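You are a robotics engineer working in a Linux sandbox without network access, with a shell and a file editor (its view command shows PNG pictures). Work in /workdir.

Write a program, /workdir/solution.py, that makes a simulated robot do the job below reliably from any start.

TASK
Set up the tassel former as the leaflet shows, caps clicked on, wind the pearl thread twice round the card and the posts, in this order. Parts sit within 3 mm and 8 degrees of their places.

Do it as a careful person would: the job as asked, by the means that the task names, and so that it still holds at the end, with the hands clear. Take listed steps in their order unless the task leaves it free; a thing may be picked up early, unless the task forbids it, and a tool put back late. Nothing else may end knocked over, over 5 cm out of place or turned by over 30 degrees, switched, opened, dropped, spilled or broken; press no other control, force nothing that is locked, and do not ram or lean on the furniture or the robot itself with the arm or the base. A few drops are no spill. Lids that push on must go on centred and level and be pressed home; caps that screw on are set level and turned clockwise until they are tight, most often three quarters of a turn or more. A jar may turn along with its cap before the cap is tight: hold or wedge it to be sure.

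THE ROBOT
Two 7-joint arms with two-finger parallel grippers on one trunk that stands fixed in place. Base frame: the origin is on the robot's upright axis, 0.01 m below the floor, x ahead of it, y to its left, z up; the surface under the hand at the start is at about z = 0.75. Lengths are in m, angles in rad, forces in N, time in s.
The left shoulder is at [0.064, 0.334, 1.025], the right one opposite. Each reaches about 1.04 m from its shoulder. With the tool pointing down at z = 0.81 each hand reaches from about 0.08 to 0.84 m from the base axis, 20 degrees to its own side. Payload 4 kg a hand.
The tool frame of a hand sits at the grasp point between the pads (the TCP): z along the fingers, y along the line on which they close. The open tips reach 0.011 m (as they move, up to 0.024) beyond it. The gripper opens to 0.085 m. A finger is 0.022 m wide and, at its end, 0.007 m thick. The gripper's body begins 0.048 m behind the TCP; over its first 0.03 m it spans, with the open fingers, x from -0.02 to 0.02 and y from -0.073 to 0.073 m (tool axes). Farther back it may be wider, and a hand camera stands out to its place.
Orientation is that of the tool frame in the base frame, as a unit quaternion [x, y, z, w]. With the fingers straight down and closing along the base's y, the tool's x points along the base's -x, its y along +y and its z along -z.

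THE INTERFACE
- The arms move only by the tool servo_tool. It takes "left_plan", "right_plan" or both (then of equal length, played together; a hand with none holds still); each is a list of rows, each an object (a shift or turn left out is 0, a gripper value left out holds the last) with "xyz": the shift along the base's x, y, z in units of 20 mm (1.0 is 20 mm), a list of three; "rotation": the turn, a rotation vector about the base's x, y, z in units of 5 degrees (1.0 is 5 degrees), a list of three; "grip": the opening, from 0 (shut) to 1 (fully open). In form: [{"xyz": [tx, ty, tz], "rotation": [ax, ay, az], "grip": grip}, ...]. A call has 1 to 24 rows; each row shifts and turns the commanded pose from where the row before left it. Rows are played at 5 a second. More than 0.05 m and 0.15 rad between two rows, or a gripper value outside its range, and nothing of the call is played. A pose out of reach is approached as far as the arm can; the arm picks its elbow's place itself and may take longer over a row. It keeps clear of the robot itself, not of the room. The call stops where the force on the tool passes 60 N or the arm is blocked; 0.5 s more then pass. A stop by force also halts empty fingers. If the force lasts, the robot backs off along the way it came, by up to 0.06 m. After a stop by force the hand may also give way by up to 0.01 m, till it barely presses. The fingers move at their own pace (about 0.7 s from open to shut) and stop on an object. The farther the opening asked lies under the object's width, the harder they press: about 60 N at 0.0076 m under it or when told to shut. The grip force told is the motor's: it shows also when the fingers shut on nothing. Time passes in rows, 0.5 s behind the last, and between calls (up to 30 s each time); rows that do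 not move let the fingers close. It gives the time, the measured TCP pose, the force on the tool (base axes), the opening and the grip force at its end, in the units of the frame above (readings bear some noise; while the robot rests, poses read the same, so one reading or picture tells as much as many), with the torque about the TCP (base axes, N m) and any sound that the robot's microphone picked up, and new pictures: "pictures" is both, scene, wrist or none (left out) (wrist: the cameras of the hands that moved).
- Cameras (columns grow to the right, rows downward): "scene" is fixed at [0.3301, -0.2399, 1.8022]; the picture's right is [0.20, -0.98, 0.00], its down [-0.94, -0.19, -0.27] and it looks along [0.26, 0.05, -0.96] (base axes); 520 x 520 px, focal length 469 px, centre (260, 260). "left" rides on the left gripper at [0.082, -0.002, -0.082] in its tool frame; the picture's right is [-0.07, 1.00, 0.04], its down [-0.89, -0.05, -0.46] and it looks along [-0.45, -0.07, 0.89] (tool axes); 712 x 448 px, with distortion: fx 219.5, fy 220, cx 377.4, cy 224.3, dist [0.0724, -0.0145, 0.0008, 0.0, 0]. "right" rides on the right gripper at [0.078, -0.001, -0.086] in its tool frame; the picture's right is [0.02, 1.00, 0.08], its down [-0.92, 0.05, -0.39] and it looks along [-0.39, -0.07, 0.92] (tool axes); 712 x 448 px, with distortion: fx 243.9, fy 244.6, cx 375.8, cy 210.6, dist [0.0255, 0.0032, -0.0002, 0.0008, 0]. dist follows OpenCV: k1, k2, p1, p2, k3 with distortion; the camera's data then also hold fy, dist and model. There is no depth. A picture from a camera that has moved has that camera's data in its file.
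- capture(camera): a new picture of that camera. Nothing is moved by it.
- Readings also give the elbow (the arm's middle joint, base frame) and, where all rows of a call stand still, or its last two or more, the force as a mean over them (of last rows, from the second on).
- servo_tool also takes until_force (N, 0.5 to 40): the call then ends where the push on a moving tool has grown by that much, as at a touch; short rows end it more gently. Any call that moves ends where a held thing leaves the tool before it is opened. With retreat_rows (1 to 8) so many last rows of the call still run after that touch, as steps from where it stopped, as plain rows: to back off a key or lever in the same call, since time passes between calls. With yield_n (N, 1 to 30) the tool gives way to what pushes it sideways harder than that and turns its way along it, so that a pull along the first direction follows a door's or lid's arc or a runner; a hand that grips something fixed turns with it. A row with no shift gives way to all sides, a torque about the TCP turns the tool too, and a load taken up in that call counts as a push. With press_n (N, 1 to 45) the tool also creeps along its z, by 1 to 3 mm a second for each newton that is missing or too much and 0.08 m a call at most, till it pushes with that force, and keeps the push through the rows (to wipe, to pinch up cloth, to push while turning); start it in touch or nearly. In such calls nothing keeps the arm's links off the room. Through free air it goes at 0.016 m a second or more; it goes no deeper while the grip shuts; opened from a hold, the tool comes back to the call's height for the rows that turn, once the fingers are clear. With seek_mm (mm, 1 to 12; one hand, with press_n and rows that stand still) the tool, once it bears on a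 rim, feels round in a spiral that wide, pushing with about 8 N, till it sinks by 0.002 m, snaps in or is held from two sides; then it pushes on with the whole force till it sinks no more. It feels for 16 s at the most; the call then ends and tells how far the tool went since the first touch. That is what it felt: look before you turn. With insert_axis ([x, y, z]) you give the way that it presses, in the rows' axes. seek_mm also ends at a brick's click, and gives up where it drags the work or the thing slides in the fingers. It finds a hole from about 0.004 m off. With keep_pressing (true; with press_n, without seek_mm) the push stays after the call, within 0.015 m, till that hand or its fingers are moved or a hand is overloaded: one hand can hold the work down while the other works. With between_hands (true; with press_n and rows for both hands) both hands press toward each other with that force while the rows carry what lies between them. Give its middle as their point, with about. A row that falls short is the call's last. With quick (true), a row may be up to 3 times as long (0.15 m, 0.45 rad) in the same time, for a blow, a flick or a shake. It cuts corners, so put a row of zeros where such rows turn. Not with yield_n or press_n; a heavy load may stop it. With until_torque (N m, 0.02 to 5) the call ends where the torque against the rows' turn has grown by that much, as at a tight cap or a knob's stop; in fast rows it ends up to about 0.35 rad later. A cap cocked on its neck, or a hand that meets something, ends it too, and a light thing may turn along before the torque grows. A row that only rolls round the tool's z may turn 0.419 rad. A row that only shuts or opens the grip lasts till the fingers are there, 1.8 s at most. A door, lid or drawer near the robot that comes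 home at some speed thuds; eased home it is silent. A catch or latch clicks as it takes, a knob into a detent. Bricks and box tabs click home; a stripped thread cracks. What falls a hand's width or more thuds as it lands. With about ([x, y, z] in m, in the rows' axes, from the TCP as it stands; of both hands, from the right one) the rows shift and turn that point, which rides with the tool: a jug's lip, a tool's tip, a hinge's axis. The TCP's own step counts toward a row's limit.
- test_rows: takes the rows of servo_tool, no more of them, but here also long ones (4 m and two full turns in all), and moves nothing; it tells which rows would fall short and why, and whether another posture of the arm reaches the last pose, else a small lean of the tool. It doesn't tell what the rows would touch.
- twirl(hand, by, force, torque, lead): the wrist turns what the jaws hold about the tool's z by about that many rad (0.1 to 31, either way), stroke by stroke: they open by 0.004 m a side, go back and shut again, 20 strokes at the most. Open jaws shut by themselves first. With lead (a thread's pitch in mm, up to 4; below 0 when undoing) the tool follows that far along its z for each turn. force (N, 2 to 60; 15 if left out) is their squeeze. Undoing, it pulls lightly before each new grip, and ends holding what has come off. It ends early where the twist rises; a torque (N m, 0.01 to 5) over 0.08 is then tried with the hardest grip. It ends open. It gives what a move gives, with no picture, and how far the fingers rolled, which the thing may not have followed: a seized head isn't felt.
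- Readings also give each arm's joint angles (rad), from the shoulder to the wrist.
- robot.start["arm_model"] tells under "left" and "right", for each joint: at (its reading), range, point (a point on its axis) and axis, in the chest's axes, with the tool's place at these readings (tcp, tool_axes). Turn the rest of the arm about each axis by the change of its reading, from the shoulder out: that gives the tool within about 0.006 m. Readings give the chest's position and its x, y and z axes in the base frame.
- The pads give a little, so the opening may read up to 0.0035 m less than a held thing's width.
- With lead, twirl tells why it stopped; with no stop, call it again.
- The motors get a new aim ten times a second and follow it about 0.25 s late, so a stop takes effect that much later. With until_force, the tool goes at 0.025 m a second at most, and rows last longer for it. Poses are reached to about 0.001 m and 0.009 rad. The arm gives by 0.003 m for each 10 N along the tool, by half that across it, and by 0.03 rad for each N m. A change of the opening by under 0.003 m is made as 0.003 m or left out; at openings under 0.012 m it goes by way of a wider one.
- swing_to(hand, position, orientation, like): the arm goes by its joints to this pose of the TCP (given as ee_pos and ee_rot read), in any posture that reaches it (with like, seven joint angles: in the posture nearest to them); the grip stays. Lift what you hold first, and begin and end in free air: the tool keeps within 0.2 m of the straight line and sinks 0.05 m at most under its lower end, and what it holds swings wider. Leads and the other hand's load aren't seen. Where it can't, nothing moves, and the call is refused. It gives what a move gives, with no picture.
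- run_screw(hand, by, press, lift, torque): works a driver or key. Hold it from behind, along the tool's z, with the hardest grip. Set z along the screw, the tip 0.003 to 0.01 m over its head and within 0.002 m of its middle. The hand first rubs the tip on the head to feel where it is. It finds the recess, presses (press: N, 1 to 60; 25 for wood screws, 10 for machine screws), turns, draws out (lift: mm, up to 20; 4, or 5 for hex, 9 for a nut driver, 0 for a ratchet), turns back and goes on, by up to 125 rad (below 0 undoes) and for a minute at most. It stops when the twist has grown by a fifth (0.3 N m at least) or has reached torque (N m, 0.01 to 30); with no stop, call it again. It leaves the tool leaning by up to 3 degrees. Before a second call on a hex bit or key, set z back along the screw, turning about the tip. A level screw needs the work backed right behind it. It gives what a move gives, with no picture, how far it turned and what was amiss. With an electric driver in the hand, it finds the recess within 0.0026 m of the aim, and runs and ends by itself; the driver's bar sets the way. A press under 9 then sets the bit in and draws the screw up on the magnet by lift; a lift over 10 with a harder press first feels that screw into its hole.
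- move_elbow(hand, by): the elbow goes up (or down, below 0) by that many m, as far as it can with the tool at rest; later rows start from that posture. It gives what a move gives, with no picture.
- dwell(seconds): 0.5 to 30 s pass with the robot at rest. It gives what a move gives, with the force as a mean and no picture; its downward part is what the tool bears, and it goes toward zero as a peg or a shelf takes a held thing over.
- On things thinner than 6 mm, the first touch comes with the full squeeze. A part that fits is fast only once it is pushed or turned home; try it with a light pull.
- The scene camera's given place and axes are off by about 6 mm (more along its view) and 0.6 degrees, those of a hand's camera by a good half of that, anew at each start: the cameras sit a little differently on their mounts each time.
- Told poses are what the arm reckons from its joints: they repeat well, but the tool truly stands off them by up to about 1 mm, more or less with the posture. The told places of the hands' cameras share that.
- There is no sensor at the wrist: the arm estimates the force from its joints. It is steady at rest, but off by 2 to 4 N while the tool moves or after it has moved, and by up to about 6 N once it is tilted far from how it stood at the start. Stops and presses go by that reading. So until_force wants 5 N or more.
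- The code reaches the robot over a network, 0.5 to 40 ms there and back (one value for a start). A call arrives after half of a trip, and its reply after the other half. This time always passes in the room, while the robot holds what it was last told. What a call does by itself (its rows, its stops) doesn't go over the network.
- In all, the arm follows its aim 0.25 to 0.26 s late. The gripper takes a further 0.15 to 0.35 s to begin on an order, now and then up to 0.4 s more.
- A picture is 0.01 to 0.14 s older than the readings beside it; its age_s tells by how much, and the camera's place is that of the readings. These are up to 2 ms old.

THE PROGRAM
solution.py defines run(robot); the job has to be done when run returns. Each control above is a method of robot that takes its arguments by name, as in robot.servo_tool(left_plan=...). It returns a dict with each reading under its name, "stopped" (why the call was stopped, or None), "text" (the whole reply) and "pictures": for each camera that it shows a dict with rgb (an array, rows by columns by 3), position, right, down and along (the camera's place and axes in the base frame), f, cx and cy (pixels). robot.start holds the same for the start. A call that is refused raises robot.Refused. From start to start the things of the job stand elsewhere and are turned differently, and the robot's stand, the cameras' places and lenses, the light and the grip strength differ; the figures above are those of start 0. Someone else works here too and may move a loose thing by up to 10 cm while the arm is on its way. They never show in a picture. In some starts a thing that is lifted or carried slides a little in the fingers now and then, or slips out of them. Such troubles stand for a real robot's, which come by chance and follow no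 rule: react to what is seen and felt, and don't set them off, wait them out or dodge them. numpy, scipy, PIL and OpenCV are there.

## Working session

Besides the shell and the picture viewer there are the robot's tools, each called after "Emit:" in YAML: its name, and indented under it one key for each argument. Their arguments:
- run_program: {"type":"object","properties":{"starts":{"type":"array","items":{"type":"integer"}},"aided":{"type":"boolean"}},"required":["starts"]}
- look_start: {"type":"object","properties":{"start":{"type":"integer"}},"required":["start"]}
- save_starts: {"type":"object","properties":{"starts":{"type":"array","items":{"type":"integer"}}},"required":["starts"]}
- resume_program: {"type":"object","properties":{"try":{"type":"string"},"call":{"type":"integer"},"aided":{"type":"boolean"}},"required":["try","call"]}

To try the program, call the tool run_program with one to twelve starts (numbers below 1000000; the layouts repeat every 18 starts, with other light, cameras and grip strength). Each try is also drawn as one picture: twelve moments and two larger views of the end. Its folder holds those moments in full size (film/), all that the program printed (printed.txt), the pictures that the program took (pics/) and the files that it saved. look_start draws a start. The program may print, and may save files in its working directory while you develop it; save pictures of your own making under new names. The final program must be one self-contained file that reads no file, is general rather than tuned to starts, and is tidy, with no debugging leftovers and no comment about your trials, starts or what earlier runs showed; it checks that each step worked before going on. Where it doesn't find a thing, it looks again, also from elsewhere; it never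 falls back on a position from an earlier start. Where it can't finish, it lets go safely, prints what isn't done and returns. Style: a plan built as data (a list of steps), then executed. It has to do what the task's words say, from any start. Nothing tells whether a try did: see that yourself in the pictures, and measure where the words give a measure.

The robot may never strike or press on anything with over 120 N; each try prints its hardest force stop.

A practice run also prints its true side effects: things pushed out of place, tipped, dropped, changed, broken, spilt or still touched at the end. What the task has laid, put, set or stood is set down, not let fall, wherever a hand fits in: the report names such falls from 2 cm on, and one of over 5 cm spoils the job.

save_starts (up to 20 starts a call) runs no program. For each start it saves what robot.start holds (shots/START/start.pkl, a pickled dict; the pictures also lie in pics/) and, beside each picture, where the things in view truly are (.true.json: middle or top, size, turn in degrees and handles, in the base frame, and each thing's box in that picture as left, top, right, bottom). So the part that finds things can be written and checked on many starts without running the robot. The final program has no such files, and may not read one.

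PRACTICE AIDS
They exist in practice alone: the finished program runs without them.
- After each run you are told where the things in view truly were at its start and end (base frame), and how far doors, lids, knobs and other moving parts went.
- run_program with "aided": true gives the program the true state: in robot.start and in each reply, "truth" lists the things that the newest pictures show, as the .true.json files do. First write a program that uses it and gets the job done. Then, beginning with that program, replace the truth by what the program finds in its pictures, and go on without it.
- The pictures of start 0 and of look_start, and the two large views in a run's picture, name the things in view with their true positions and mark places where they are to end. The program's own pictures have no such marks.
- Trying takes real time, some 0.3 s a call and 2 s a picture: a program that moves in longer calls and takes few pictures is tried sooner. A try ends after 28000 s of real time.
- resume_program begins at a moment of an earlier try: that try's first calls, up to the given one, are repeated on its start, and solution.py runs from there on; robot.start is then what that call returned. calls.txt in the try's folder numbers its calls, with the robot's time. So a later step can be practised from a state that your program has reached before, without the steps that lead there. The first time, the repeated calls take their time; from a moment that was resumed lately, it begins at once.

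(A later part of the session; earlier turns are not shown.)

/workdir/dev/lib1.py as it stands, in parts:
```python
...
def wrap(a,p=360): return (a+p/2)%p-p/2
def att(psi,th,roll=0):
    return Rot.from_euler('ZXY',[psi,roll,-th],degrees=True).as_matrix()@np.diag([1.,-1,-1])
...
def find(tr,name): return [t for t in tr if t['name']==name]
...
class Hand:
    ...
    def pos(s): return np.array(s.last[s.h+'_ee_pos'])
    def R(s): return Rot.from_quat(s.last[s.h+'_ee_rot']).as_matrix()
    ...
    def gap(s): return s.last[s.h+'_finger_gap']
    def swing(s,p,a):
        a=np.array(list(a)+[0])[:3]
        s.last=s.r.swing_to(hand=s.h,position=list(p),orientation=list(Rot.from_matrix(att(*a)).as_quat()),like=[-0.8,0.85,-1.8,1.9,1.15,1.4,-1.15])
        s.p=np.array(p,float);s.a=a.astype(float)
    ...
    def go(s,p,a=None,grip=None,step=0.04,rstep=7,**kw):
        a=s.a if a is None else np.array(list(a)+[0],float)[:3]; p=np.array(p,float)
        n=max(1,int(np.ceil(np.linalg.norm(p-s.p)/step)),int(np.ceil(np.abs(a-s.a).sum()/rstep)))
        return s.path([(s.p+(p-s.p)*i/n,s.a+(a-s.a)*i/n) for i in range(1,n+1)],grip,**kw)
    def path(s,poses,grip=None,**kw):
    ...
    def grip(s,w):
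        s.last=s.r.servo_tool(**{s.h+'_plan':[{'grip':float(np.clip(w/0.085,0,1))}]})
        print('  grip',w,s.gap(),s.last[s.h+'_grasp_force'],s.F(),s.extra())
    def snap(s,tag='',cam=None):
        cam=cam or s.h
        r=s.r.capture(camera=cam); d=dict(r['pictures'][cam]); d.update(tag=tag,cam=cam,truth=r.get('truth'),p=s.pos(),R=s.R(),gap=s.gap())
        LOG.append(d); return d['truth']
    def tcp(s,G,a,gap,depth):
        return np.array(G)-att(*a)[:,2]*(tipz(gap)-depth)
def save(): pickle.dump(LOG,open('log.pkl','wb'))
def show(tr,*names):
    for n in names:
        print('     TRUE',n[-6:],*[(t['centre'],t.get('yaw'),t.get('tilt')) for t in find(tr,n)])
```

```bash
cd /workdir; d=$(ls -d runs/*_start2 | tail -1); echo $d; grep 'TRUE\|grip\|stop\|sound\|Err' $d/printed.txt| cut -c1-200 | head -70
```

```text
runs/006_start2
  grip 0 0.0168 70.6 [ 0.  -1.  -0.8] {}
     TRUE d post ([0.63, -0.082, 0.838], 79.0, 0) ([0.669, -0.325, 0.8], 86.0, 0)
t=50.6 right [ 0.6253 -0.0815  0.8584] err [ 0.9 -0.2  6.5] [0.1 0.2 0.1] F [ 0.3 -0.7  1. ] gap 0.0168 {'stopped': "stopped in row 10 (right hand): touch", 'stopped in row 10 (right hand)': "touch"}
     TRUE d post ([0.631, -0.083, 0.815], 79.0, 0) ([0.669, -0.325, 0.8], 86.0, 0)
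  grip 0.02695 0.0269 0.0 [ 0.6 -0.5  0.6] {}
     TRUE d post ([0.631, -0.083, 0.815], 79.0, 0) ([0.669, -0.325, 0.8], 86.0, 0)
     TRUE  stand ([0.625, -0.11, 0.76], -101.0, 0)
  grip 0 0.0168 70.5 [ 0.2 -0.8  0.1] {}
     TRUE d post ([0.631, -0.083, 0.815], 79.0, 0) ([0.619, -0.138, 0.838], 79.0, 0)
t=69.3 right [ 0.6148 -0.1365  0.8577] err [ 1.2 -0.1  5.8] [ 0.1 -0.2  0.1] F [-1.1 -1.7  0.5] gap 0.0168 {'stopped': "stopped in row 10 (right hand): touch", 'stopped in row 10 (right hand)': "touch
     TRUE d post ([0.631, -0.083, 0.815], 79.0, 0) ([0.62, -0.138, 0.815], 79.0, 0)
  grip 0.02695 0.0269 0.1 [-0.5 -1.1 -0.2] {}
     TRUE d post ([0.631, -0.083, 0.815], 79.0, 0) ([0.62, -0.138, 0.815], 79.0, 0)
     TRUE  stand ([0.625, -0.11, 0.76], -101.0, 0)
  grip 0 0.0348 70.4 [-1.2 -0.9  0.2] {}
     TRUE collar ([0.579, 0.039, 0.911], 84.0, 0) ([0.487, -0.022, 0.739], -68.0, 0)
     TRUE collar ([0.63, -0.082, 0.881], 79.0, 0) ([0.487, -0.022, 0.739], -68.0, 0)
     TRUE d post ([0.631, -0.083, 0.815], 79.0, 0) ([0.62, -0.138, 0.815], 79.0, 0)
     TRUE collar ([0.63, -0.083, 0.849], 79.0, 0) ([0.487, -0.022, 0.739], -68.0, 0)
t=90.8 right [ 0.6217 -0.0802  0.8043] err [ 0.7  0.4 13.3] [ 0.1 -0.2 -0. ] F [-0.6 -1.9 -0.2] gap 0.0348 {'stopped': "stopped in row 16 (right hand): touch", 'stopped in row 16 (right hand)': "touch
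     TRUE collar ([0.63, -0.082, 0.783], 79.0, 0) ([0.487, -0.022, 0.739], -68.0, 0)
  grip 0.04303 0.0427 0.1 [-0.3 -1.6 -0.7] {}
     TRUE collar ([0.63, -0.083, 0.783], 79.0, 0) ([0.487, -0.022, 0.739], -68.0, 0)
     TRUE d post ([0.631, -0.083, 0.815], 79.0, 0) ([0.62, -0.138, 0.815], 79.0, 0)
     TRUE  stand ([0.625, -0.11, 0.76], -101.0, 0)
  grip 0 0.0348 70.6 [ 1.8 -0.5  0.4] {}
     TRUE collar ([0.63, -0.083, 0.783], 79.0, 0) ([0.486, -0.022, 0.912], -68.0, 0)
     TRUE collar ([0.63, -0.083, 0.783], 79.0, 0) ([0.619, -0.138, 0.881], -101.0, 0)
     TRUE d post ([0.631, -0.083, 0.815], 79.0, 0) ([0.62, -0.138, 0.815], 79.0, 0)
     TRUE collar ([0.63, -0.083, 0.783], 79.0, 0) ([0.619, -0.137, 0.848], -101.0, 0)
t=113.1 right [ 0.6119 -0.1359  0.8042] err [ 1.6 -0.2 13.2] [-0.4 -0.4 -0.1] F [ 0.1 -1.6  0.6] gap 0.0348 {'stopped': "stopped in row 16 (right hand): touch", 'stopped in row 16 (right hand)': "touc
     TRUE collar ([0.63, -0.083, 0.783], 79.0, 0) ([0.62, -0.138, 0.783], -101.0, 0)
  grip 0.04303 0.0427 0.2 [-0.6 -2.   0.3] {}
     TRUE collar ([0.63, -0.083, 0.783], 79.0, 0) ([0.619, -0.137, 0.783], -101.0, 0)
     TRUE d post ([0.631, -0.083, 0.815], 79.0, 0) ([0.62, -0.137, 0.815], 79.0, 0)
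     TRUE  stand ([0.625, -0.11, 0.76], -101.0, 0)
  grip 0 0.0019 63.6 [-1.2 -1.   1.4] {}
     TRUE r card ([0.626, -0.111, 0.906], -101.0, 0)
t=134.8 right [ 0.6245 -0.1189  0.8743] err [ 1.1 -0.6  9.2] [0.1 0.1 0.2] F [ 1.8 -1.6  0.7] gap 0.0019 {'stopped': "stopped in row 13 (right hand): touch", 'stopped in row 13 (right hand)': "touch"}
  grip 0.012 0.012 0.1 [ 1.2 -1.8 -0.4] {}
     TRUE r card ([0.625, -0.111, 0.826], -101.0, 0)
     TRUE d post ([0.631, -0.083, 0.815], 79.0, 0) ([0.62, -0.138, 0.815], 79.0, 0)
     TRUE  stand ([0.625, -0.11, 0.76], -101.0, 0)
  grip 0 0.0221 70.9 [-0.2  0.3  0.3] {}
     TRUE st cap ([0.531, -0.111, 0.913], 33.0, 1) ([0.525, -0.412, 0.742], 81.0, 0)
     TRUE st cap ([0.631, -0.083, 0.886], 22.0, 1) ([0.525, -0.412, 0.742], 81.0, 0)
t=152.3 right [ 0.6229 -0.0817  0.8938] err [ 1.4 -1.   6.7] [-0.  -0.   0.1] F [-0.4 -0.2  0.8] gap 0.0221 {'stopped': "stopped in row 10 (right hand): touch", 'stopped in row 10 (right hand)': "touc
     TRUE st cap ([0.631, -0.083, 0.874], 22.0, 1) ([0.525, -0.412, 0.742], 81.0, 0)
     TRUE st cap ([0.634, -0.082, 0.872], 22.0, 1) ([0.525, -0.412, 0.742], 81.0, 0)
  grip 0.030600000000000002 0.0307 0.1 [ 0.4 -0.7 -0.5] {}
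     TRUE st cap ([0.631, -0.083, 0.873], 22.0, 0) ([0.525, -0.412, 0.742], 81.0, 0)
     TRUE d post ([0.631, -0.083, 0.815], 79.0, 0) ([0.62, -0.138, 0.815], 79.0, 0)
     TRUE  stand ([0.626, -0.11, 0.76], -101.0, 0)
  grip 0 0.0221 70.9 [ 0.5 -2.2  1.4] {}
     TRUE st cap ([0.631, -0.083, 0.873], 22.0, 0) ([0.525, -0.414, 0.914], 80.0, 0)
     TRUE st cap ([0.631, -0.083, 0.873], 22.0, 0) ([0.62, -0.139, 0.886], 69.0, 0)
t=176.2 right [ 0.6129 -0.1362  0.8935] err [ 2.1 -0.4  6.4] [-0.1 -0.4  0.1] F [-0.2 -0.7  1.3] gap 0.0221 {'stopped': "stopped in row 10 (right hand): touch", 'stopped in row 10 (right hand)': "touc
     TRUE st cap ([0.631, -0.083, 0.873], 22.0, 0) ([0.621, -0.138, 0.874], 69.0, 0)
     TRUE st cap ([0.631, -0.083, 0.873], 22.0, 0) ([0.623, -0.138, 0.872], 69.0, 1)
  grip 0.030600000000000002 0.0307 0.1 [-0.5 -0.1 -2.3] {}
     TRUE st cap ([0.631, -0.083, 0.873], 22.0, 0) ([0.62, -0.137, 0.873], 69.0, 0)
     TRUE d post ([0.631, -0.083, 0.815], 79.0, 0) ([0.62, -0.137, 0.815], 79.0, 0)
     TRUE  stand ([0.626, -0.11, 0.76], -101.0, 0)
```

```bash
cd /workdir; d=runs/006_start2; grep -A4 't=152.3\|t=176.2' $d/printed.txt | grep '^t=' | cut -c1-160; grep -i 'click' $d/*.txt | head -3; cat > dev/tags.py <<'EOF'
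import sys,pickle
from PIL import Image, ImageDraw
# tags.py out log cols scale crop tag1,tag2
out,log,cols,sc,crop,tags=sys.argv[1],sys.argv[2],int(sys.argv[3]),float(sys.argv[4]),sys.argv[5],sys.argv[6].split(',')
L=pickle.load(open(log+'/log.pkl','rb')); ims=[]
for i,d in enumerate(L):
    if d['tag'] in tags or str(i) in tags:
        im=Image.fromarray(d['rgb'])
        if crop!='-': im=im.crop(tuple(map(int,crop.split(','))))
        im=im.resize((int(im.width*sc),int(im.height*sc)),Image.BICUBIC if sc>1 else Image.LANCZOS)
        ImageDraw.Draw(im).text((3,3),f"{i} {d['tag']}",fill=(0,255,255)); ims.append(im)
w=max(i.width for i in ims);h=max(i.height for i in ims)
M=Image.new('RGB',(w*cols,h*((len(ims)+cols-1)//cols)))
for k,i in enumerate(ims): M.paste(i,((k%cols)*w,(k//cols)*h))
M.save(out)
EOF
python3 dev/tags.py v/a.png $d 4 1.8 260,150,480,370 'post over,collar,collar held,collar over,card over,cap over,card done'
```

```text
t=152.3 right [ 0.6229 -0.0817  0.8938] err [ 1.4 -1.   6.7] [-0.  -0.   0.1] F [-0.4 -0.2  0.8] gap 0.0221 {'stopped': "stopped in row 10 (right hand): touch",
t=155.1 right [ 0.6251 -0.08    0.8918] err [ 3.6  0.7 19.7] [-0.  -1.2 -0. ] F [-3.7 -3.  27. ] gap 0.0221 {'heard': 'snap'}
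t=176.2 right [ 0.6129 -0.1362  0.8935] err [ 2.1 -0.4  6.4] [-0.1 -0.4  0.1] F [-0.2 -0.7  1.3] gap 0.0221 {'stopped': "stopped in row 10 (right hand): touch",
t=178.9 right [ 0.6145 -0.1359  0.8916] err [ 3.7 -0.1 19.5] [-0.3 -1.1 -0.1] F [-2.2 -2.8 26.8] gap 0.0221 {'heard': 'snap'}
```

View /workdir/v/a.png

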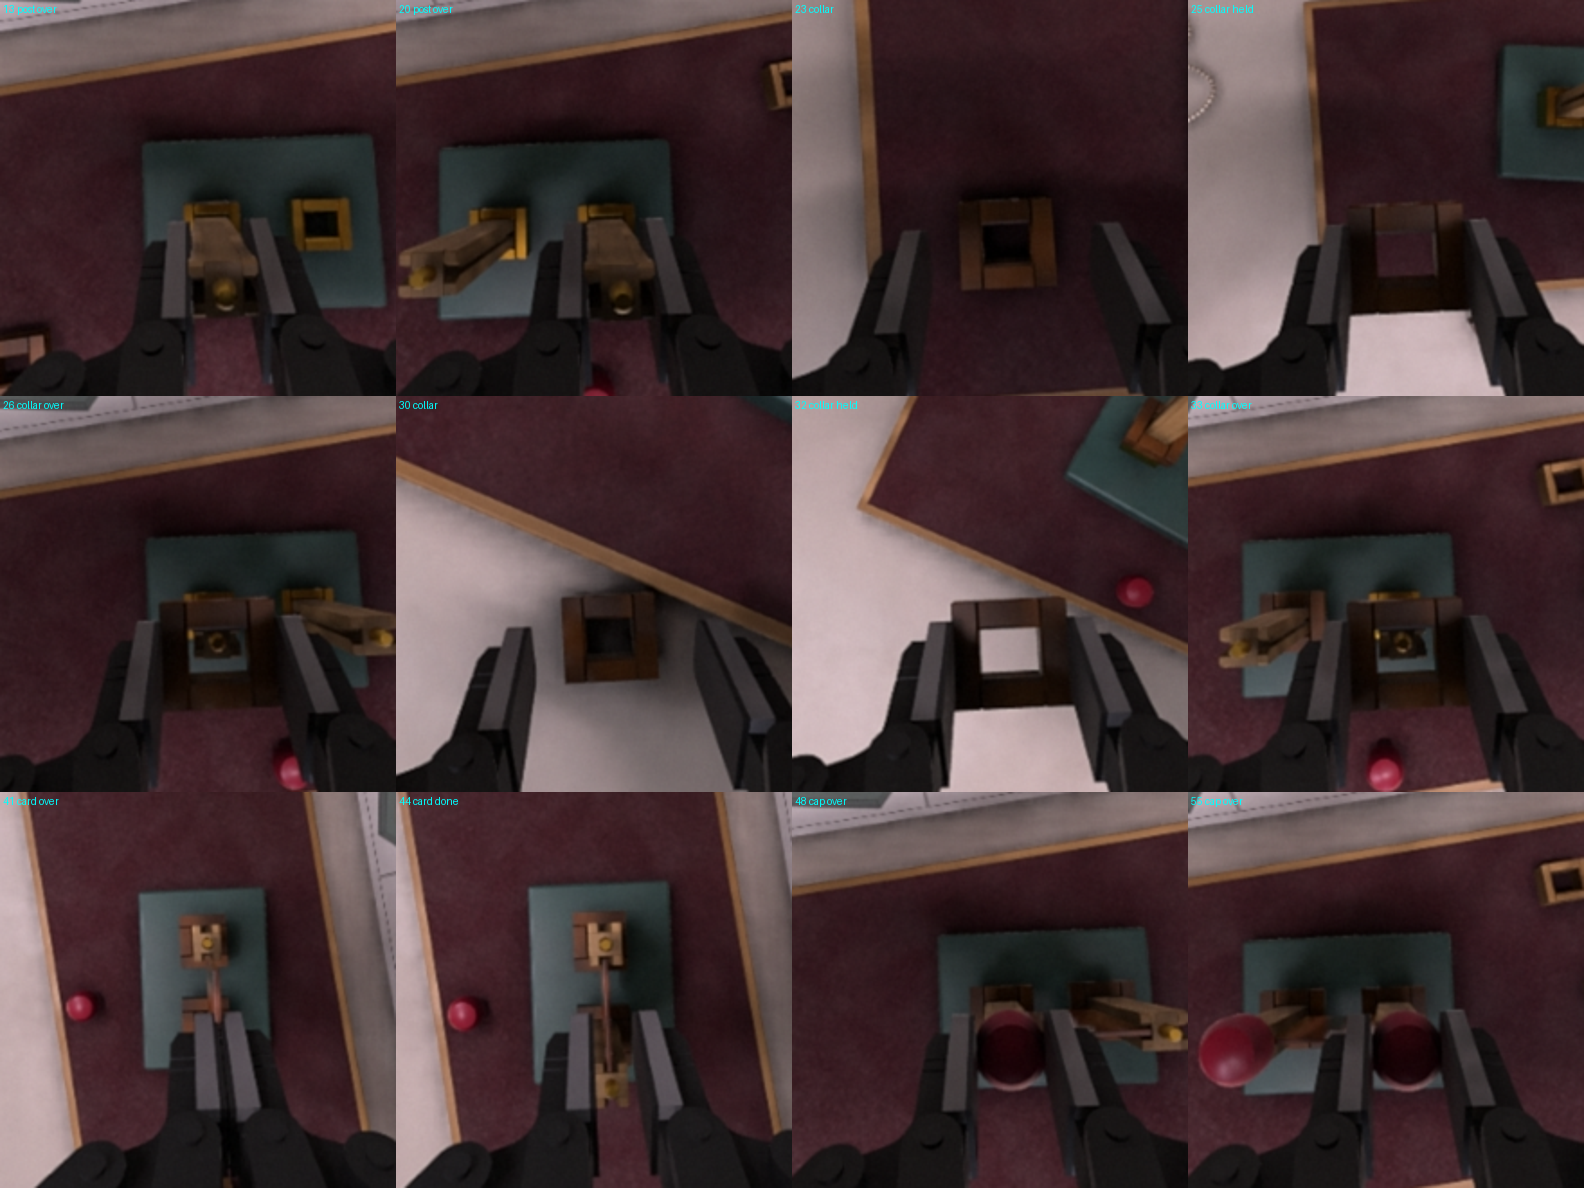

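```bash
cd /workdir; cat >> dev/lib1.py <<'EOF'
_f=None
def print(*a):
    global _f
    if _f is None: _f=open('log.txt','w')
    _f.write(' '.join(map(str,a))+'\n'); _f.flush()
EOF
cat > dev/e4.py <<'EOF'
def run(robot):
    L=Hand(robot,'left');H=Hand(robot,'right')
    H.go([0.5,-0.35,1.0],(0,20))
    tr=H.snap('s',cam='scene')
    s=find(tr,'maroon winding board')[0]['size'][0]/0.48
    st=find(tr,'winding stand')[0]; c=np.array(st['centre']); z0=st['foot_top_z'][0]; c[2]=z0; zt=z0-0.01*s
    ps=wrap(st['yaw']-90,180); u=np.array([-np.sin(np.radians(ps)),np.cos(np.radians(ps)),0]); v=np.cross(u,Z)
    b=np.array(find(L.snap('bead'),'teal end bead')[0]['centre'])
    def pick(h,b,a):
        P=h.tcp(b+att(*a)[:,0]*0.003,a,0.018,0.0046)
        h.go([*P[:2],z0+0.18],a,grip=0.035); h.go(P+Z*0.03); h.snap('bead')
        h.go(P,step=0.01,until_force=8); h.grip(0.014); h.go(P+Z*0.04,step=0.01); h.snap('bead held')
        return P-b
    off=pick(L,b,(0,30))
    spot=c+np.array([-0.06,0.17,0.009])
    L.go(spot+off+Z*0.04,step=0.012); L.go(spot+off,step=0.005,until_force=8); L.grip(0.03); L.go(L.p+Z*0.12,step=0.02); L.snap('bead down')
    L.go([0.45,0.33,1.0],(0,20)); H.snap('s',cam='scene')
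    H.go([*spot[:2],z0+0.2],(30,30))
    b=np.array(find(H.snap('bead'),'teal end bead')[0]['centre'])
    pick(H,b,(40,30))
    A=np.array([ps,25,0]); off=H.tcp([0,0,0],A,0.018,0.0046)
    def at(ang,h):
        t=np.radians(ang); cs,sn=np.cos(t),np.sin(t); a=0.078 if cs>0 else 0.04
        r=(abs(cs/a)**4+abs(sn/0.105)**4)**-0.25
        return c+v*cs*r+u*sn*r+Z*h+off
    H.go(at(100,0.1),A,step=0.012)
    ang=100
    L.go(c+[-0.1,0.3,0.2],(-50,55))
    for end in [270,450,630,810,905]:
        pts=np.array([at(x,0.09) for x in np.arange(ang,end+1,1.)]); d=np.r_[0,np.cumsum(np.linalg.norm(np.diff(pts,axis=0),axis=1))]
        n=int(d[-1]/0.012); q=np.array([np.interp(np.linspace(0,d[-1],n+1)[1:],d,pts[:,i]) for i in range(3)]).T
        H.path([(x,A) for x in q]); ang=end
        show(H.snap('wind'),'winding stand','reel holder','teal end bead'); L.snap('side')
    e=c-v*0.075-u*0.02+Z*0.009
    H.go(e+off+Z*0.03,step=0.01); H.go(e+off,step=0.005,until_force=8); H.grip(0.03); H.go(H.p+[-0.02,0,0.15],step=0.02); H.snap('end'); L.snap('side')
    robot.dwell(seconds=5); show(H.snap('end'),'winding stand','reel holder','teal end bead'); L.snap('side')
    H.go([0.5,-0.35,1.0],(0,20)); L.go([0.45,0.33,1.0],(0,20)); H.snap('s',cam='scene')
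    save()
EOF
cat dev/lib1.py dev/e4.py > solution.py
```

```text
(no output)
```

Emit:
resume_program:
  try: "006_start2"
  call: 147
  aided: true

```text
start 2: the program ran to its end; ended at 268 s after 57 calls; force stops 0; side effects: none; picture: runs/007_start2/film.png
truly, at the start (base frame, m): grooved post middle [0.673, -0.264, 0.8], turned 86.0 degrees; post collar middle [0.58, 0.04, 0.749], turned 84.0 degrees; grooved post middle [0.669, -0.325, 0.8], turned 86.0 degrees; post collar middle [0.487, -0.022, 0.739], turned -68.0 degrees; laminate former card middle [0.602, -0.29, 0.781], turned -94.0 degrees; red post cap middle [0.531, -0.11, 0.751], turned 33.0 degrees; red post cap middle [0.525, -0.412, 0.742], turned 81.0 degrees; pearl thread middle [0.761, 0.244, 0.737]; card top [0.631, -0.083, 0.817], turned 79.0 degrees; pink kurti middle [0.599, -0.666, 0.765], its own corners (two of the hem, then the upper outer ends) [[0.599, -0.586, 0.735], [0.603, -0.659, 0.735], [0.497, -0.708, 0.735], [0.679, -0.616, 0.735]], the middle of its top edge [0.57, -0.748, 0.739], 20% lying open; winding stand middle [0.625, -0.11, 0.76], turned -101.0 degrees; maroon winding board middle [0.616, -0.133, 0.747], turned -94.0 degrees; yellow thumb nut middle [0.722, -0.345, 1.39], turned 86.0 degrees
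truly, at the end (base frame, m): grooved post middle [0.631, -0.083, 0.815], turned 79.0 degrees; post collar middle [0.631, -0.083, 0.783], turned 78.0 degrees; grooved post middle [0.62, -0.137, 0.815], turned 79.0 degrees; post collar middle [0.62, -0.138, 0.783], turned -101.0 degrees; laminate former card middle [0.626, -0.11, 0.826], turned -101.0 degrees; red post cap middle [0.631, -0.083, 0.873], turned 22.0 degrees; red post cap middle [0.62, -0.137, 0.873], turned 69.0 degrees; pearl thread middle [0.703, 0.02, 0.761]; card top [0.631, -0.083, 0.817], turned 79.0 degrees; teal end bead middle [0.555, -0.114, 0.751], turned 178.0 degrees; maroon winding board middle [0.617, -0.133, 0.747], turned -94.0 degrees; winding stand middle [0.626, -0.11, 0.76], turned -101.0 degrees; pink kurti middle [0.599, -0.666, 0.765], its own corners (two of the hem, then the upper outer ends) [[0.599, -0.586, 0.735], [0.603, -0.659, 0.735], [0.497, -0.708, 0.735], [0.679, -0.616, 0.735]], the middle of its top edge [0.57, -0.748, 0.739], 20% lying open; former leaflet middle [0.859, -0.174, 0.866], turned -94.0 degrees; yellow thumb nut middle [0.722, -0.345, 1.39], turned 86.0 degrees
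```

```bash
cd /workdir; d=$(ls -d runs/* | tail -1); echo $d; cut -c1-170 $d/log.txt | tail -42
```

```text
runs/007_start2
t=197.9 left [0.5591 0.0606 0.8113] err [0.3 0.6 0.8] [ 0.1 -0.3 -0.1] F [-0.1  2.5 -1.9] gap 0.0175 {}
t=200.2 left [0.559  0.061  0.7708] err [0.2 1.  0.3] [ 0.1 -0.3 -0.1] F [-1.4  1.9 -0.9] gap 0.0175 {}
  grip 0.03 0.03 0.1 [-1.4  1.9 -0.8] {}
t=203.1 left [0.5589 0.0613 0.8915] err [0.1 1.3 1. ] [ 0.  -0.1 -0.1] F [-2.2  2.5 -3.1] gap 0.03 {}
t=206.0 left [0.4501 0.3303 1.0007] err [0.1 0.3 0.7] [-0.  -0.   0.2] F [-0.9  1.2 -1.6] gap 0.03 {}
t=209.5 right [0.5668 0.0595 0.9437] err [ 0.8 -0.5  0.7] [-0.1  0.1 -0.2] F [ 0.  -0.6 -0.6] gap 0.0307 {}
t=211.2 right [0.5612 0.0581 0.9224] err [ 0.7 -0.3 -0.6] [-0.2 -0.1  0.2] F [ 0.7 -1.   0.8] gap 0.0348 {}
t=213.3 right [0.5612 0.0583 0.7998] err [ 0.7 -0.1  0.3] [-0.2 -0.1  0.2] F [ 0.3 -2.  -0.7] gap 0.0348 {}
t=215.0 right [0.5609 0.0582 0.7694] err [ 0.4 -0.2 -0.1] [-0.2  0.   0.2] F [ 0.6 -1.3  0.7] gap 0.0348 {}
  grip 0.014 0.0175 26.3 [ 0.6 -1.5  0.3] {}
t=217.7 right [0.562  0.0584 0.8096] err [1.5 0.  0.1] [-0.1 -0.   0.3] F [ 1.  -2.5  0.2] gap 0.0175 {}
t=220.1 right [ 0.6204 -0.0029  0.8605] err [ 0.7  0.1 -0.3] [-0.   0.2 -0.1] F [ 0.3 -1.8 -0.6] gap 0.0175 {}
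t=223.9 left [0.5252 0.1907 0.9439] err [-0.8  0.7  0.9] [ 0.1 -0.2  0.2] F [-1.2  3.5 -3.7] gap 0.03 {}
t=229.2 right [ 0.5978 -0.2116  0.851 ] err [-0.  -0.1  0.2] [ 0.1 -0.1  0.1] F [ 0.4  0.  -1. ] gap 0.0175 {}
     TRUE  stand ([0.626, -0.11, 0.76], -101.0, 0)
     TRUE holder ([0.893, 0.147, 0.757], -97.0, 0)
     TRUE d bead ([0.603, -0.212, 0.832], 75.0, 5)
t=235.6 right [ 0.6382 -0.0055  0.8507] err [ 0.3 -0.2 -0.1] [-0.   0.1  0.1] F [ 0.3 -0.4 -1.3] gap 0.0175 {}
     TRUE  stand ([0.626, -0.11, 0.76], -101.0, 0)
     TRUE holder ([0.893, 0.147, 0.757], -97.0, 0)
     TRUE d bead ([0.644, -0.007, 0.831], 75.0, 4)
t=240.4 right [ 0.5983 -0.2114  0.8509] err [0.5 0.1 0.1] [0.1 0.  0.1] F [-0.4 -0.6 -0.3] gap 0.0175 {}
     TRUE  stand ([0.626, -0.11, 0.76], -101.0, 0)
     TRUE holder ([0.893, 0.147, 0.757], -97.0, 0)
     TRUE d bead ([0.603, -0.212, 0.832], 75.0, 5)
t=246.9 right [ 0.6382 -0.0048  0.8511] err [0.3 0.5 0.3] [0.  0.1 0.2] F [ 0.8 -1.6 -1.6] gap 0.0175 {}
     TRUE  stand ([0.626, -0.11, 0.76], -101.0, 0)
     TRUE holder ([0.893, 0.147, 0.757], -97.0, 0)
     TRUE d bead ([0.643, -0.006, 0.832], 75.0, 5)
t=249.9 right [ 0.5779 -0.1036  0.8513] err [-0.   0.6  0.5] [0.  0.1 0.2] F [ 0.7 -0.1 -1.6] gap 0.0175 {}
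     TRUE  stand ([0.626, -0.11, 0.76], -101.0, 0)
     TRUE holder ([0.893, 0.147, 0.757], -97.0, 0)
     TRUE d bead ([0.583, -0.105, 0.832], 75.0, 4)
t=252.0 right [ 0.5402 -0.1134  0.7999] err [-0.2  0.3  0.1] [0.  0.1 0.2] F [ 1.2 -1.9  0.1] gap 0.0175 {}
t=254.0 right [ 0.5405 -0.1134  0.7701] err [0.1 0.3 0.3] [-0.   0.1  0.1] F [ 0.1 -2.3  1.5] gap 0.0175 {}
  grip 0.03 0.03 0.0 [ 0.1 -1.6 -0.2] {}
t=257.2 right [ 0.5204 -0.1135  0.9197] err [-0.   0.2 -0.1] [-0.   0.1  0.1] F [ 0.7 -0.3 -1.1] gap 0.03 {}
     TRUE  stand ([0.626, -0.11, 0.76], -101.0, 0)
     TRUE holder ([0.893, 0.147, 0.757], -97.0, 0)
     TRUE d bead ([0.555, -0.114, 0.751], 178.0, 0)
t=265.0 right [ 0.5004 -0.3502  1.0008] err [ 0.4 -0.2  0.8] [ 0.2  0.2 -0.2] F [ 0.2 -0.6 -1.5] gap 0.03 {}
t=268.1 left [0.4494 0.3317 1.0005] err [-0.6  1.7  0.5] [-0.2  0.1 -0. ] F [ 0.3  1.  -0.3] gap 0.03 {}
```

```bash
cd /workdir; d=runs/007_start2; python3 dev/tags.py v/a.png $d 4 2 270,70,470,270 'side';  python3 dev/tags.py v/b.png $d 3 0.72 - 'wind,end,s'
```

```text
(no output)
```

View /workdir/v/a.png

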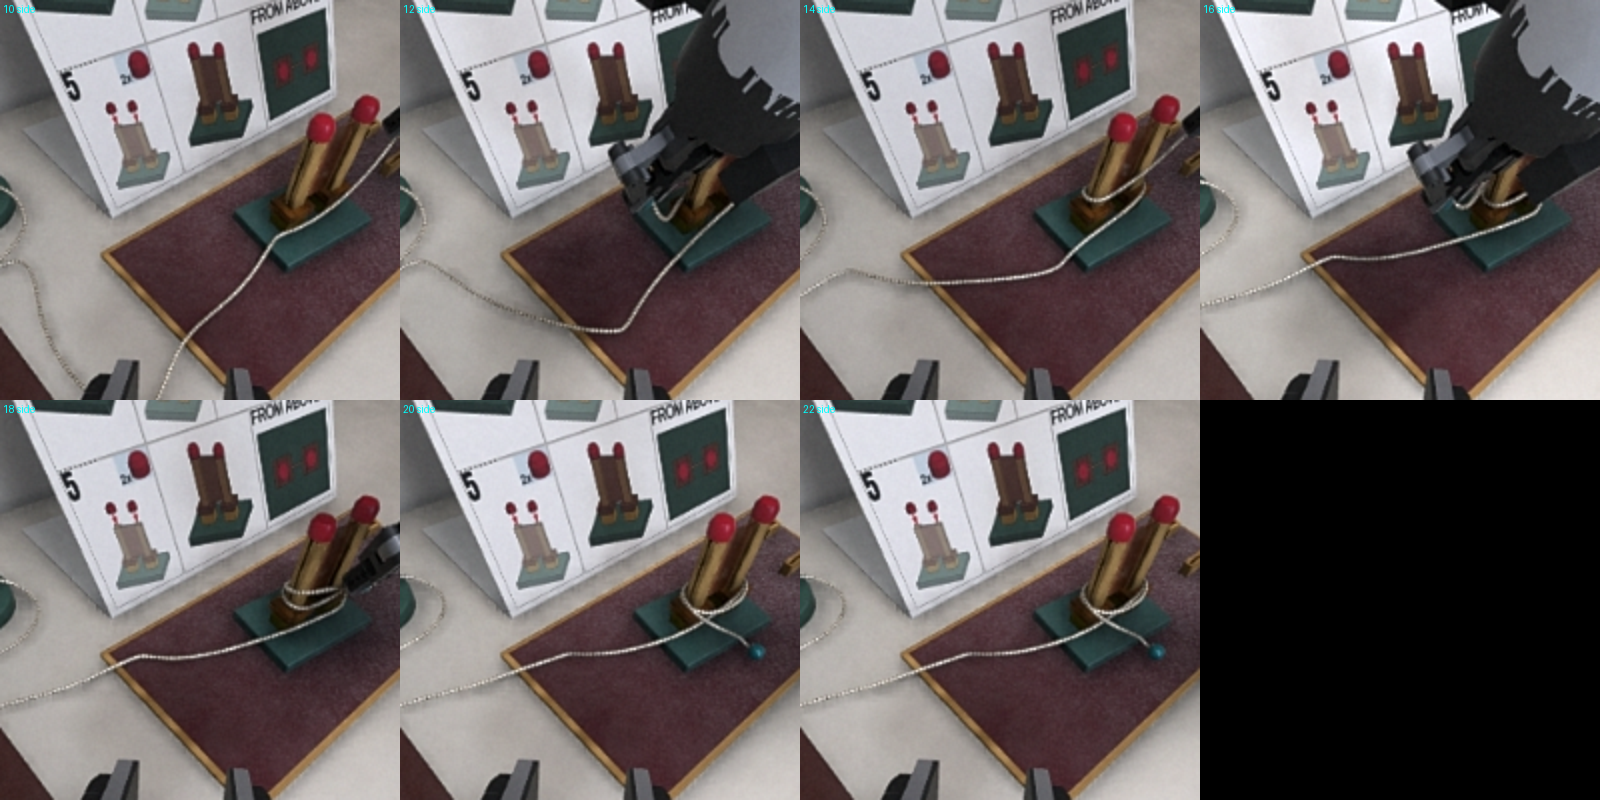

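View /workdir/v/b.png

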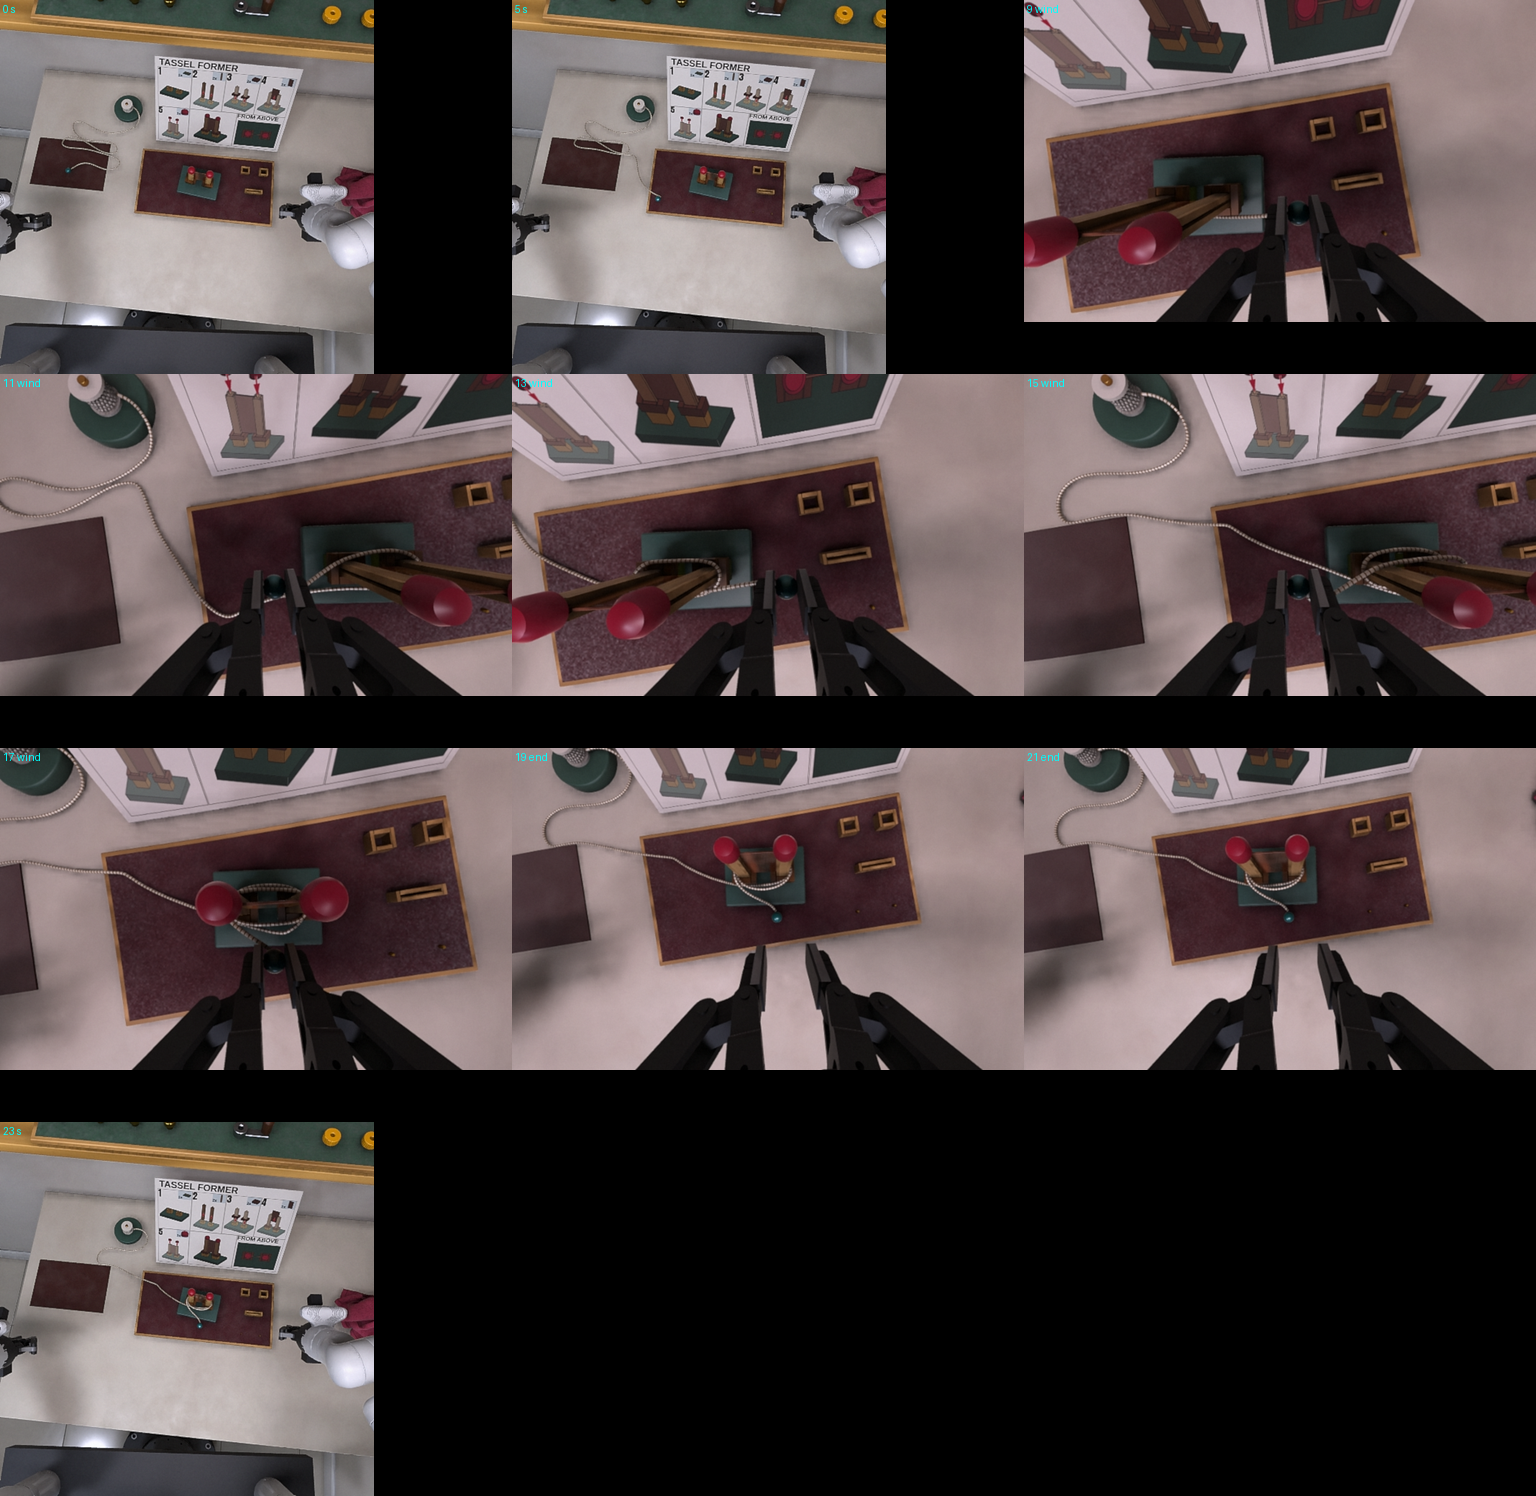

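```bash
cd /workdir; cat > dev/e5.py <<'EOF'
def run(robot):
    try: run2(robot)
    finally: save()
def run2(robot):
    L=Hand(robot,'left');H=Hand(robot,'right')
    L.swing([0.42,0.25,1.0],(0,12)); H.swing([0.42,-0.25,1.0],(0,12))
    for h in (L,H):
        h.snap('fingers'); h.grip(0.02); h.snap('fingers'); h.grip(0.085)
    tr=H.snap('scene',cam='scene')
    cam=np.array([0.08,0,-0.083])
    def eye(h,p,a,tag):
        h.go(np.array(p)-att(*a)@cam,a); return h.snap(tag)
    eye(L,[0.62,0.3,1.1],(0,25),'survey'); L.go([0.42,0.3,1.0])
    tr=eye(H,[0.55,-0.17,1.15],(0,22),'survey')
    s=find(tr,'maroon winding board')[0]['size'][0]/0.48
    st=find(tr,'winding stand')[0]; c=np.array(st['centre']); z0=st['foot_top_z'][0]; c[2]=z0
    ps=wrap(st['yaw']-90,180); u=np.array([-np.sin(np.radians(ps)),np.cos(np.radians(ps)),0])
    A=(ps,30)
    for o,a in [((-0.08,0.12,0.29),(-30,25)),((0.0,0.02,0.29),(80,25)),((-0.06,-0.22,0.30),(30,20)),((-0.14,-0.08,0.29),(0,40)),((0,0,0.29),(0,25)),((-0.01,0,0.19),(0,25))]:
        tr=eye(H,c+o,a,'calib')
    H.go([*H.p[:2],z0+0.18])
    def stand():
        t=find(H.snap('x'),'winding stand')[0]; return np.array([*t['centre'][:2],z0])
    def near(tr,name,p): return min(find(tr,name),key=lambda t:np.linalg.norm(np.array(t['centre'])-p))
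    def held(tag,name):
        tr=H.snap(tag); t=near(tr,name,H.pos()); print('     HELD',tag,np.round(1000*H.R().T@(t['centre']-H.pos())),round(wrap(t['yaw']-H.a[0],90)),t['tilt'],H.gap())
        if H.gap()<0.001: show(tr,name); H.snap('lost',cam='scene')
        return H.gap()>0.001
    def ok(P,a): return np.linalg.norm(P-att(*a)[:,2]*0.3095-[0.064,-0.334,1.025])<0.725
    def spy(tag):
        eye(L,c+[-0.10,0.24,0.17],(-60,65),tag) if spy.far else L.snap(tag)
        spy.far=False
    spy.far=True
    def away():
        if not spy.far: L.go([0.42,0.3,1.0],(0,25)); spy.far=True
    tr0=tr
    for t,k in zip(sorted(find(tr,'grooved post'),key=lambda t:-t['centre'][1]),(1,-1)):
        p=np.array([*t['centre'][:2],z0])
        eye(H,p+[-0.08,-0.02,0.29],(0,30),'post look'); tr=eye(H,p+[-0.01,0.07,0.29],(0,30),'post look')
        t2=near(tr,'grooved post',t['centre']); print('     PICK',t['centre'],t2['centre']); t=t2
        a=(wrap(t['yaw']-90,180),30); G=np.array(t['centre']); G[2]=t['foot_top_z'][0]+0.095*s
        w=0.018*s; P=H.tcp(G,a,w,0.012)
        H.go([*P[:2],z0+0.16],a,grip=w+0.012); H.snap('post')
        H.go(P,step=0.01,until_force=8); H.grip(0); held('post shut','grooved post')
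        H.go(P+Z*0.05,step=0.015)
        if not held('post held','grooved post'): continue
        k=c+k*u*0.0298*s
        Q=H.tcp(k+Z*(0.036+0.095)*s,A,w,0.012)
        H.go([*Q[:2],H.p[2]],A,step=0.025); H.go(Q+Z*0.006,step=0.015); spy('post spy')
        if not held('post over','grooved post'): H.go([*H.p[:2],z0+0.18]); continue
        H.go(Q-Z*0.025,step=0.004,until_force=8)
        H.grip(w+0.01); H.go(H.p+Z*0.045,step=0.015); show(H.snap('post done'),'grooved post','winding stand')
    away()
    for t,k in zip(find(tr0,'post collar'),(1,-1)):
        p=np.array([*t['centre'][:2],z0])
        H.go([*H.p[:2],z0+0.18]); tr=eye(H,p+[-0.03,-0.03,0.29],(30,30),'collar look')
        t2=near(tr,'post collar',t['centre']); print('     PICK',t['centre'],t2['centre'],t2['tilt']); t=t2
        a=(wrap(t['yaw']-90-45,180)+45,30); G=np.array(t['centre']); G[2]+=0.0055
        w=0.0372*s; P=H.tcp(G,a,w,0.004)
        if not ok(np.array([*P[:2],z0+0.19]),a): print('     SKIP'); continue
        H.go([*P[:2],z0+0.18],a,grip=w+0.014); H.go(P+Z*0.035,until_force=8); H.snap('collar')
        H.go(P,step=0.01,until_force=8); H.grip(0); held('collar shut','post collar')
        H.go([*H.p[:2],z0+0.18])
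        if not held('collar held','post collar'): continue
        k=c+k*u*0.0298*s
        Q=H.tcp(k+Z*(0.128*s+0.011),A,w,0.004)
        H.go([*Q[:2],H.p[2]],A,step=0.025); H.go(Q+Z*0.012,step=0.015)
        if not held('collar over','post collar'): continue
        H.go(Q-Z*0.1,step=0.005,until_force=8)
        H.grip(w+0.008); H.go([*H.p[:2],z0+0.18],step=0.02); show(H.snap('collar done'),'post collar')
    t=find(tr0,'laminate former card')[0]; p=np.array([*t['centre'][:2],z0])
    H.go([*H.p[:2],z0+0.18])
    tr=eye(H,p+[-0.08,0,0.29],(40,25),'card look'); t2=near(tr,'laminate former card',p); print('     PICK',t['centre'],t2['centre'],t2['tilt']); t=t2
    a=(wrap(t['yaw']-90,180)+90,25); G=np.array(t['centre']); G[2]=t['foot_top_z'][1]-0.007; A2=(ps+90,25)
    P=H.tcp(G,a,0.002,0.004)
    H.go([*P[:2],z0+0.18],a,grip=0.02); H.go(P+Z*0.03); H.snap('card')
    H.go(P,step=0.01,until_force=8); H.grip(0); held('card shut','laminate former card')
    Q=H.tcp(c+Z*(0.128*s+0.08*s-0.007),A2,0.002,0.004)
    H.go([*P[:2],Q[2]+0.014],step=0.02); H.go(Q+Z*0.014,A2); H.go(Q+Z*0.004); spy('card spy')
    if held('card over','laminate former card'):
        H.go(Q-Z*0.085,step=0.005,until_force=8)
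        H.grip(0.012); H.go([*H.p[:2],max(H.p[2],z0+0.18)],step=0.02); show(H.snap('card done'),'laminate former card'); spy('card done spy')
    away()
    for t,k in zip(find(tr0,'red post cap'),(1,-1)):
        p=np.array([*t['centre'][:2],z0])
        H.go([*H.p[:2],z0+0.19]); tr=eye(H,p+[-0.02,0,0.3],(0,30),'cap look')
        t2=near(tr,'red post cap',t['centre']); print('     PICK',t['centre'],t2['centre'],t2['tilt']); t=t2
        a=(0,30); G=np.array(t['centre']); G[2]=t['foot_top_z'][0]+0.013
        w=0.024*s; P=H.tcp(G,a,w,0.006)
        H.go([*P[:2],z0+0.18],a,grip=w+0.014); H.go(P+Z*0.035); H.snap('cap')
        if t['tilt']>20: continue
        H.go(P,step=0.01,until_force=8); H.grip(0); held('cap shut','red post cap')
        H.go([*H.p[:2],z0+0.19])
        if not held('cap held','red post cap'): continue
        k=c+k*u*0.0298*s
        Q=H.tcp(k+Z*(0.128*s+0.013),A,w,0.006)
        H.go([*Q[:2],H.p[2]],A,step=0.025); H.go(Q+Z*0.014,step=0.015)
        if not held('cap over','red post cap'): continue
        H.go(Q-Z*0.005,step=0.003,until_force=6)
        if H.pos()[2]<Q[2]+0.005: H.path([(H.p,H.a)]*8,press_n=30,insert_axis=[0,0,-1]); H.p=H.pos()
        H.grip(w+0.008); H.go([*H.p[:2],z0+0.19],step=0.02); H.p=H.pos(); show(H.snap('cap done'),'red post cap')
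EOF
cat dev/lib1.py dev/e5.py > solution.py
```

```text
(no output)
```

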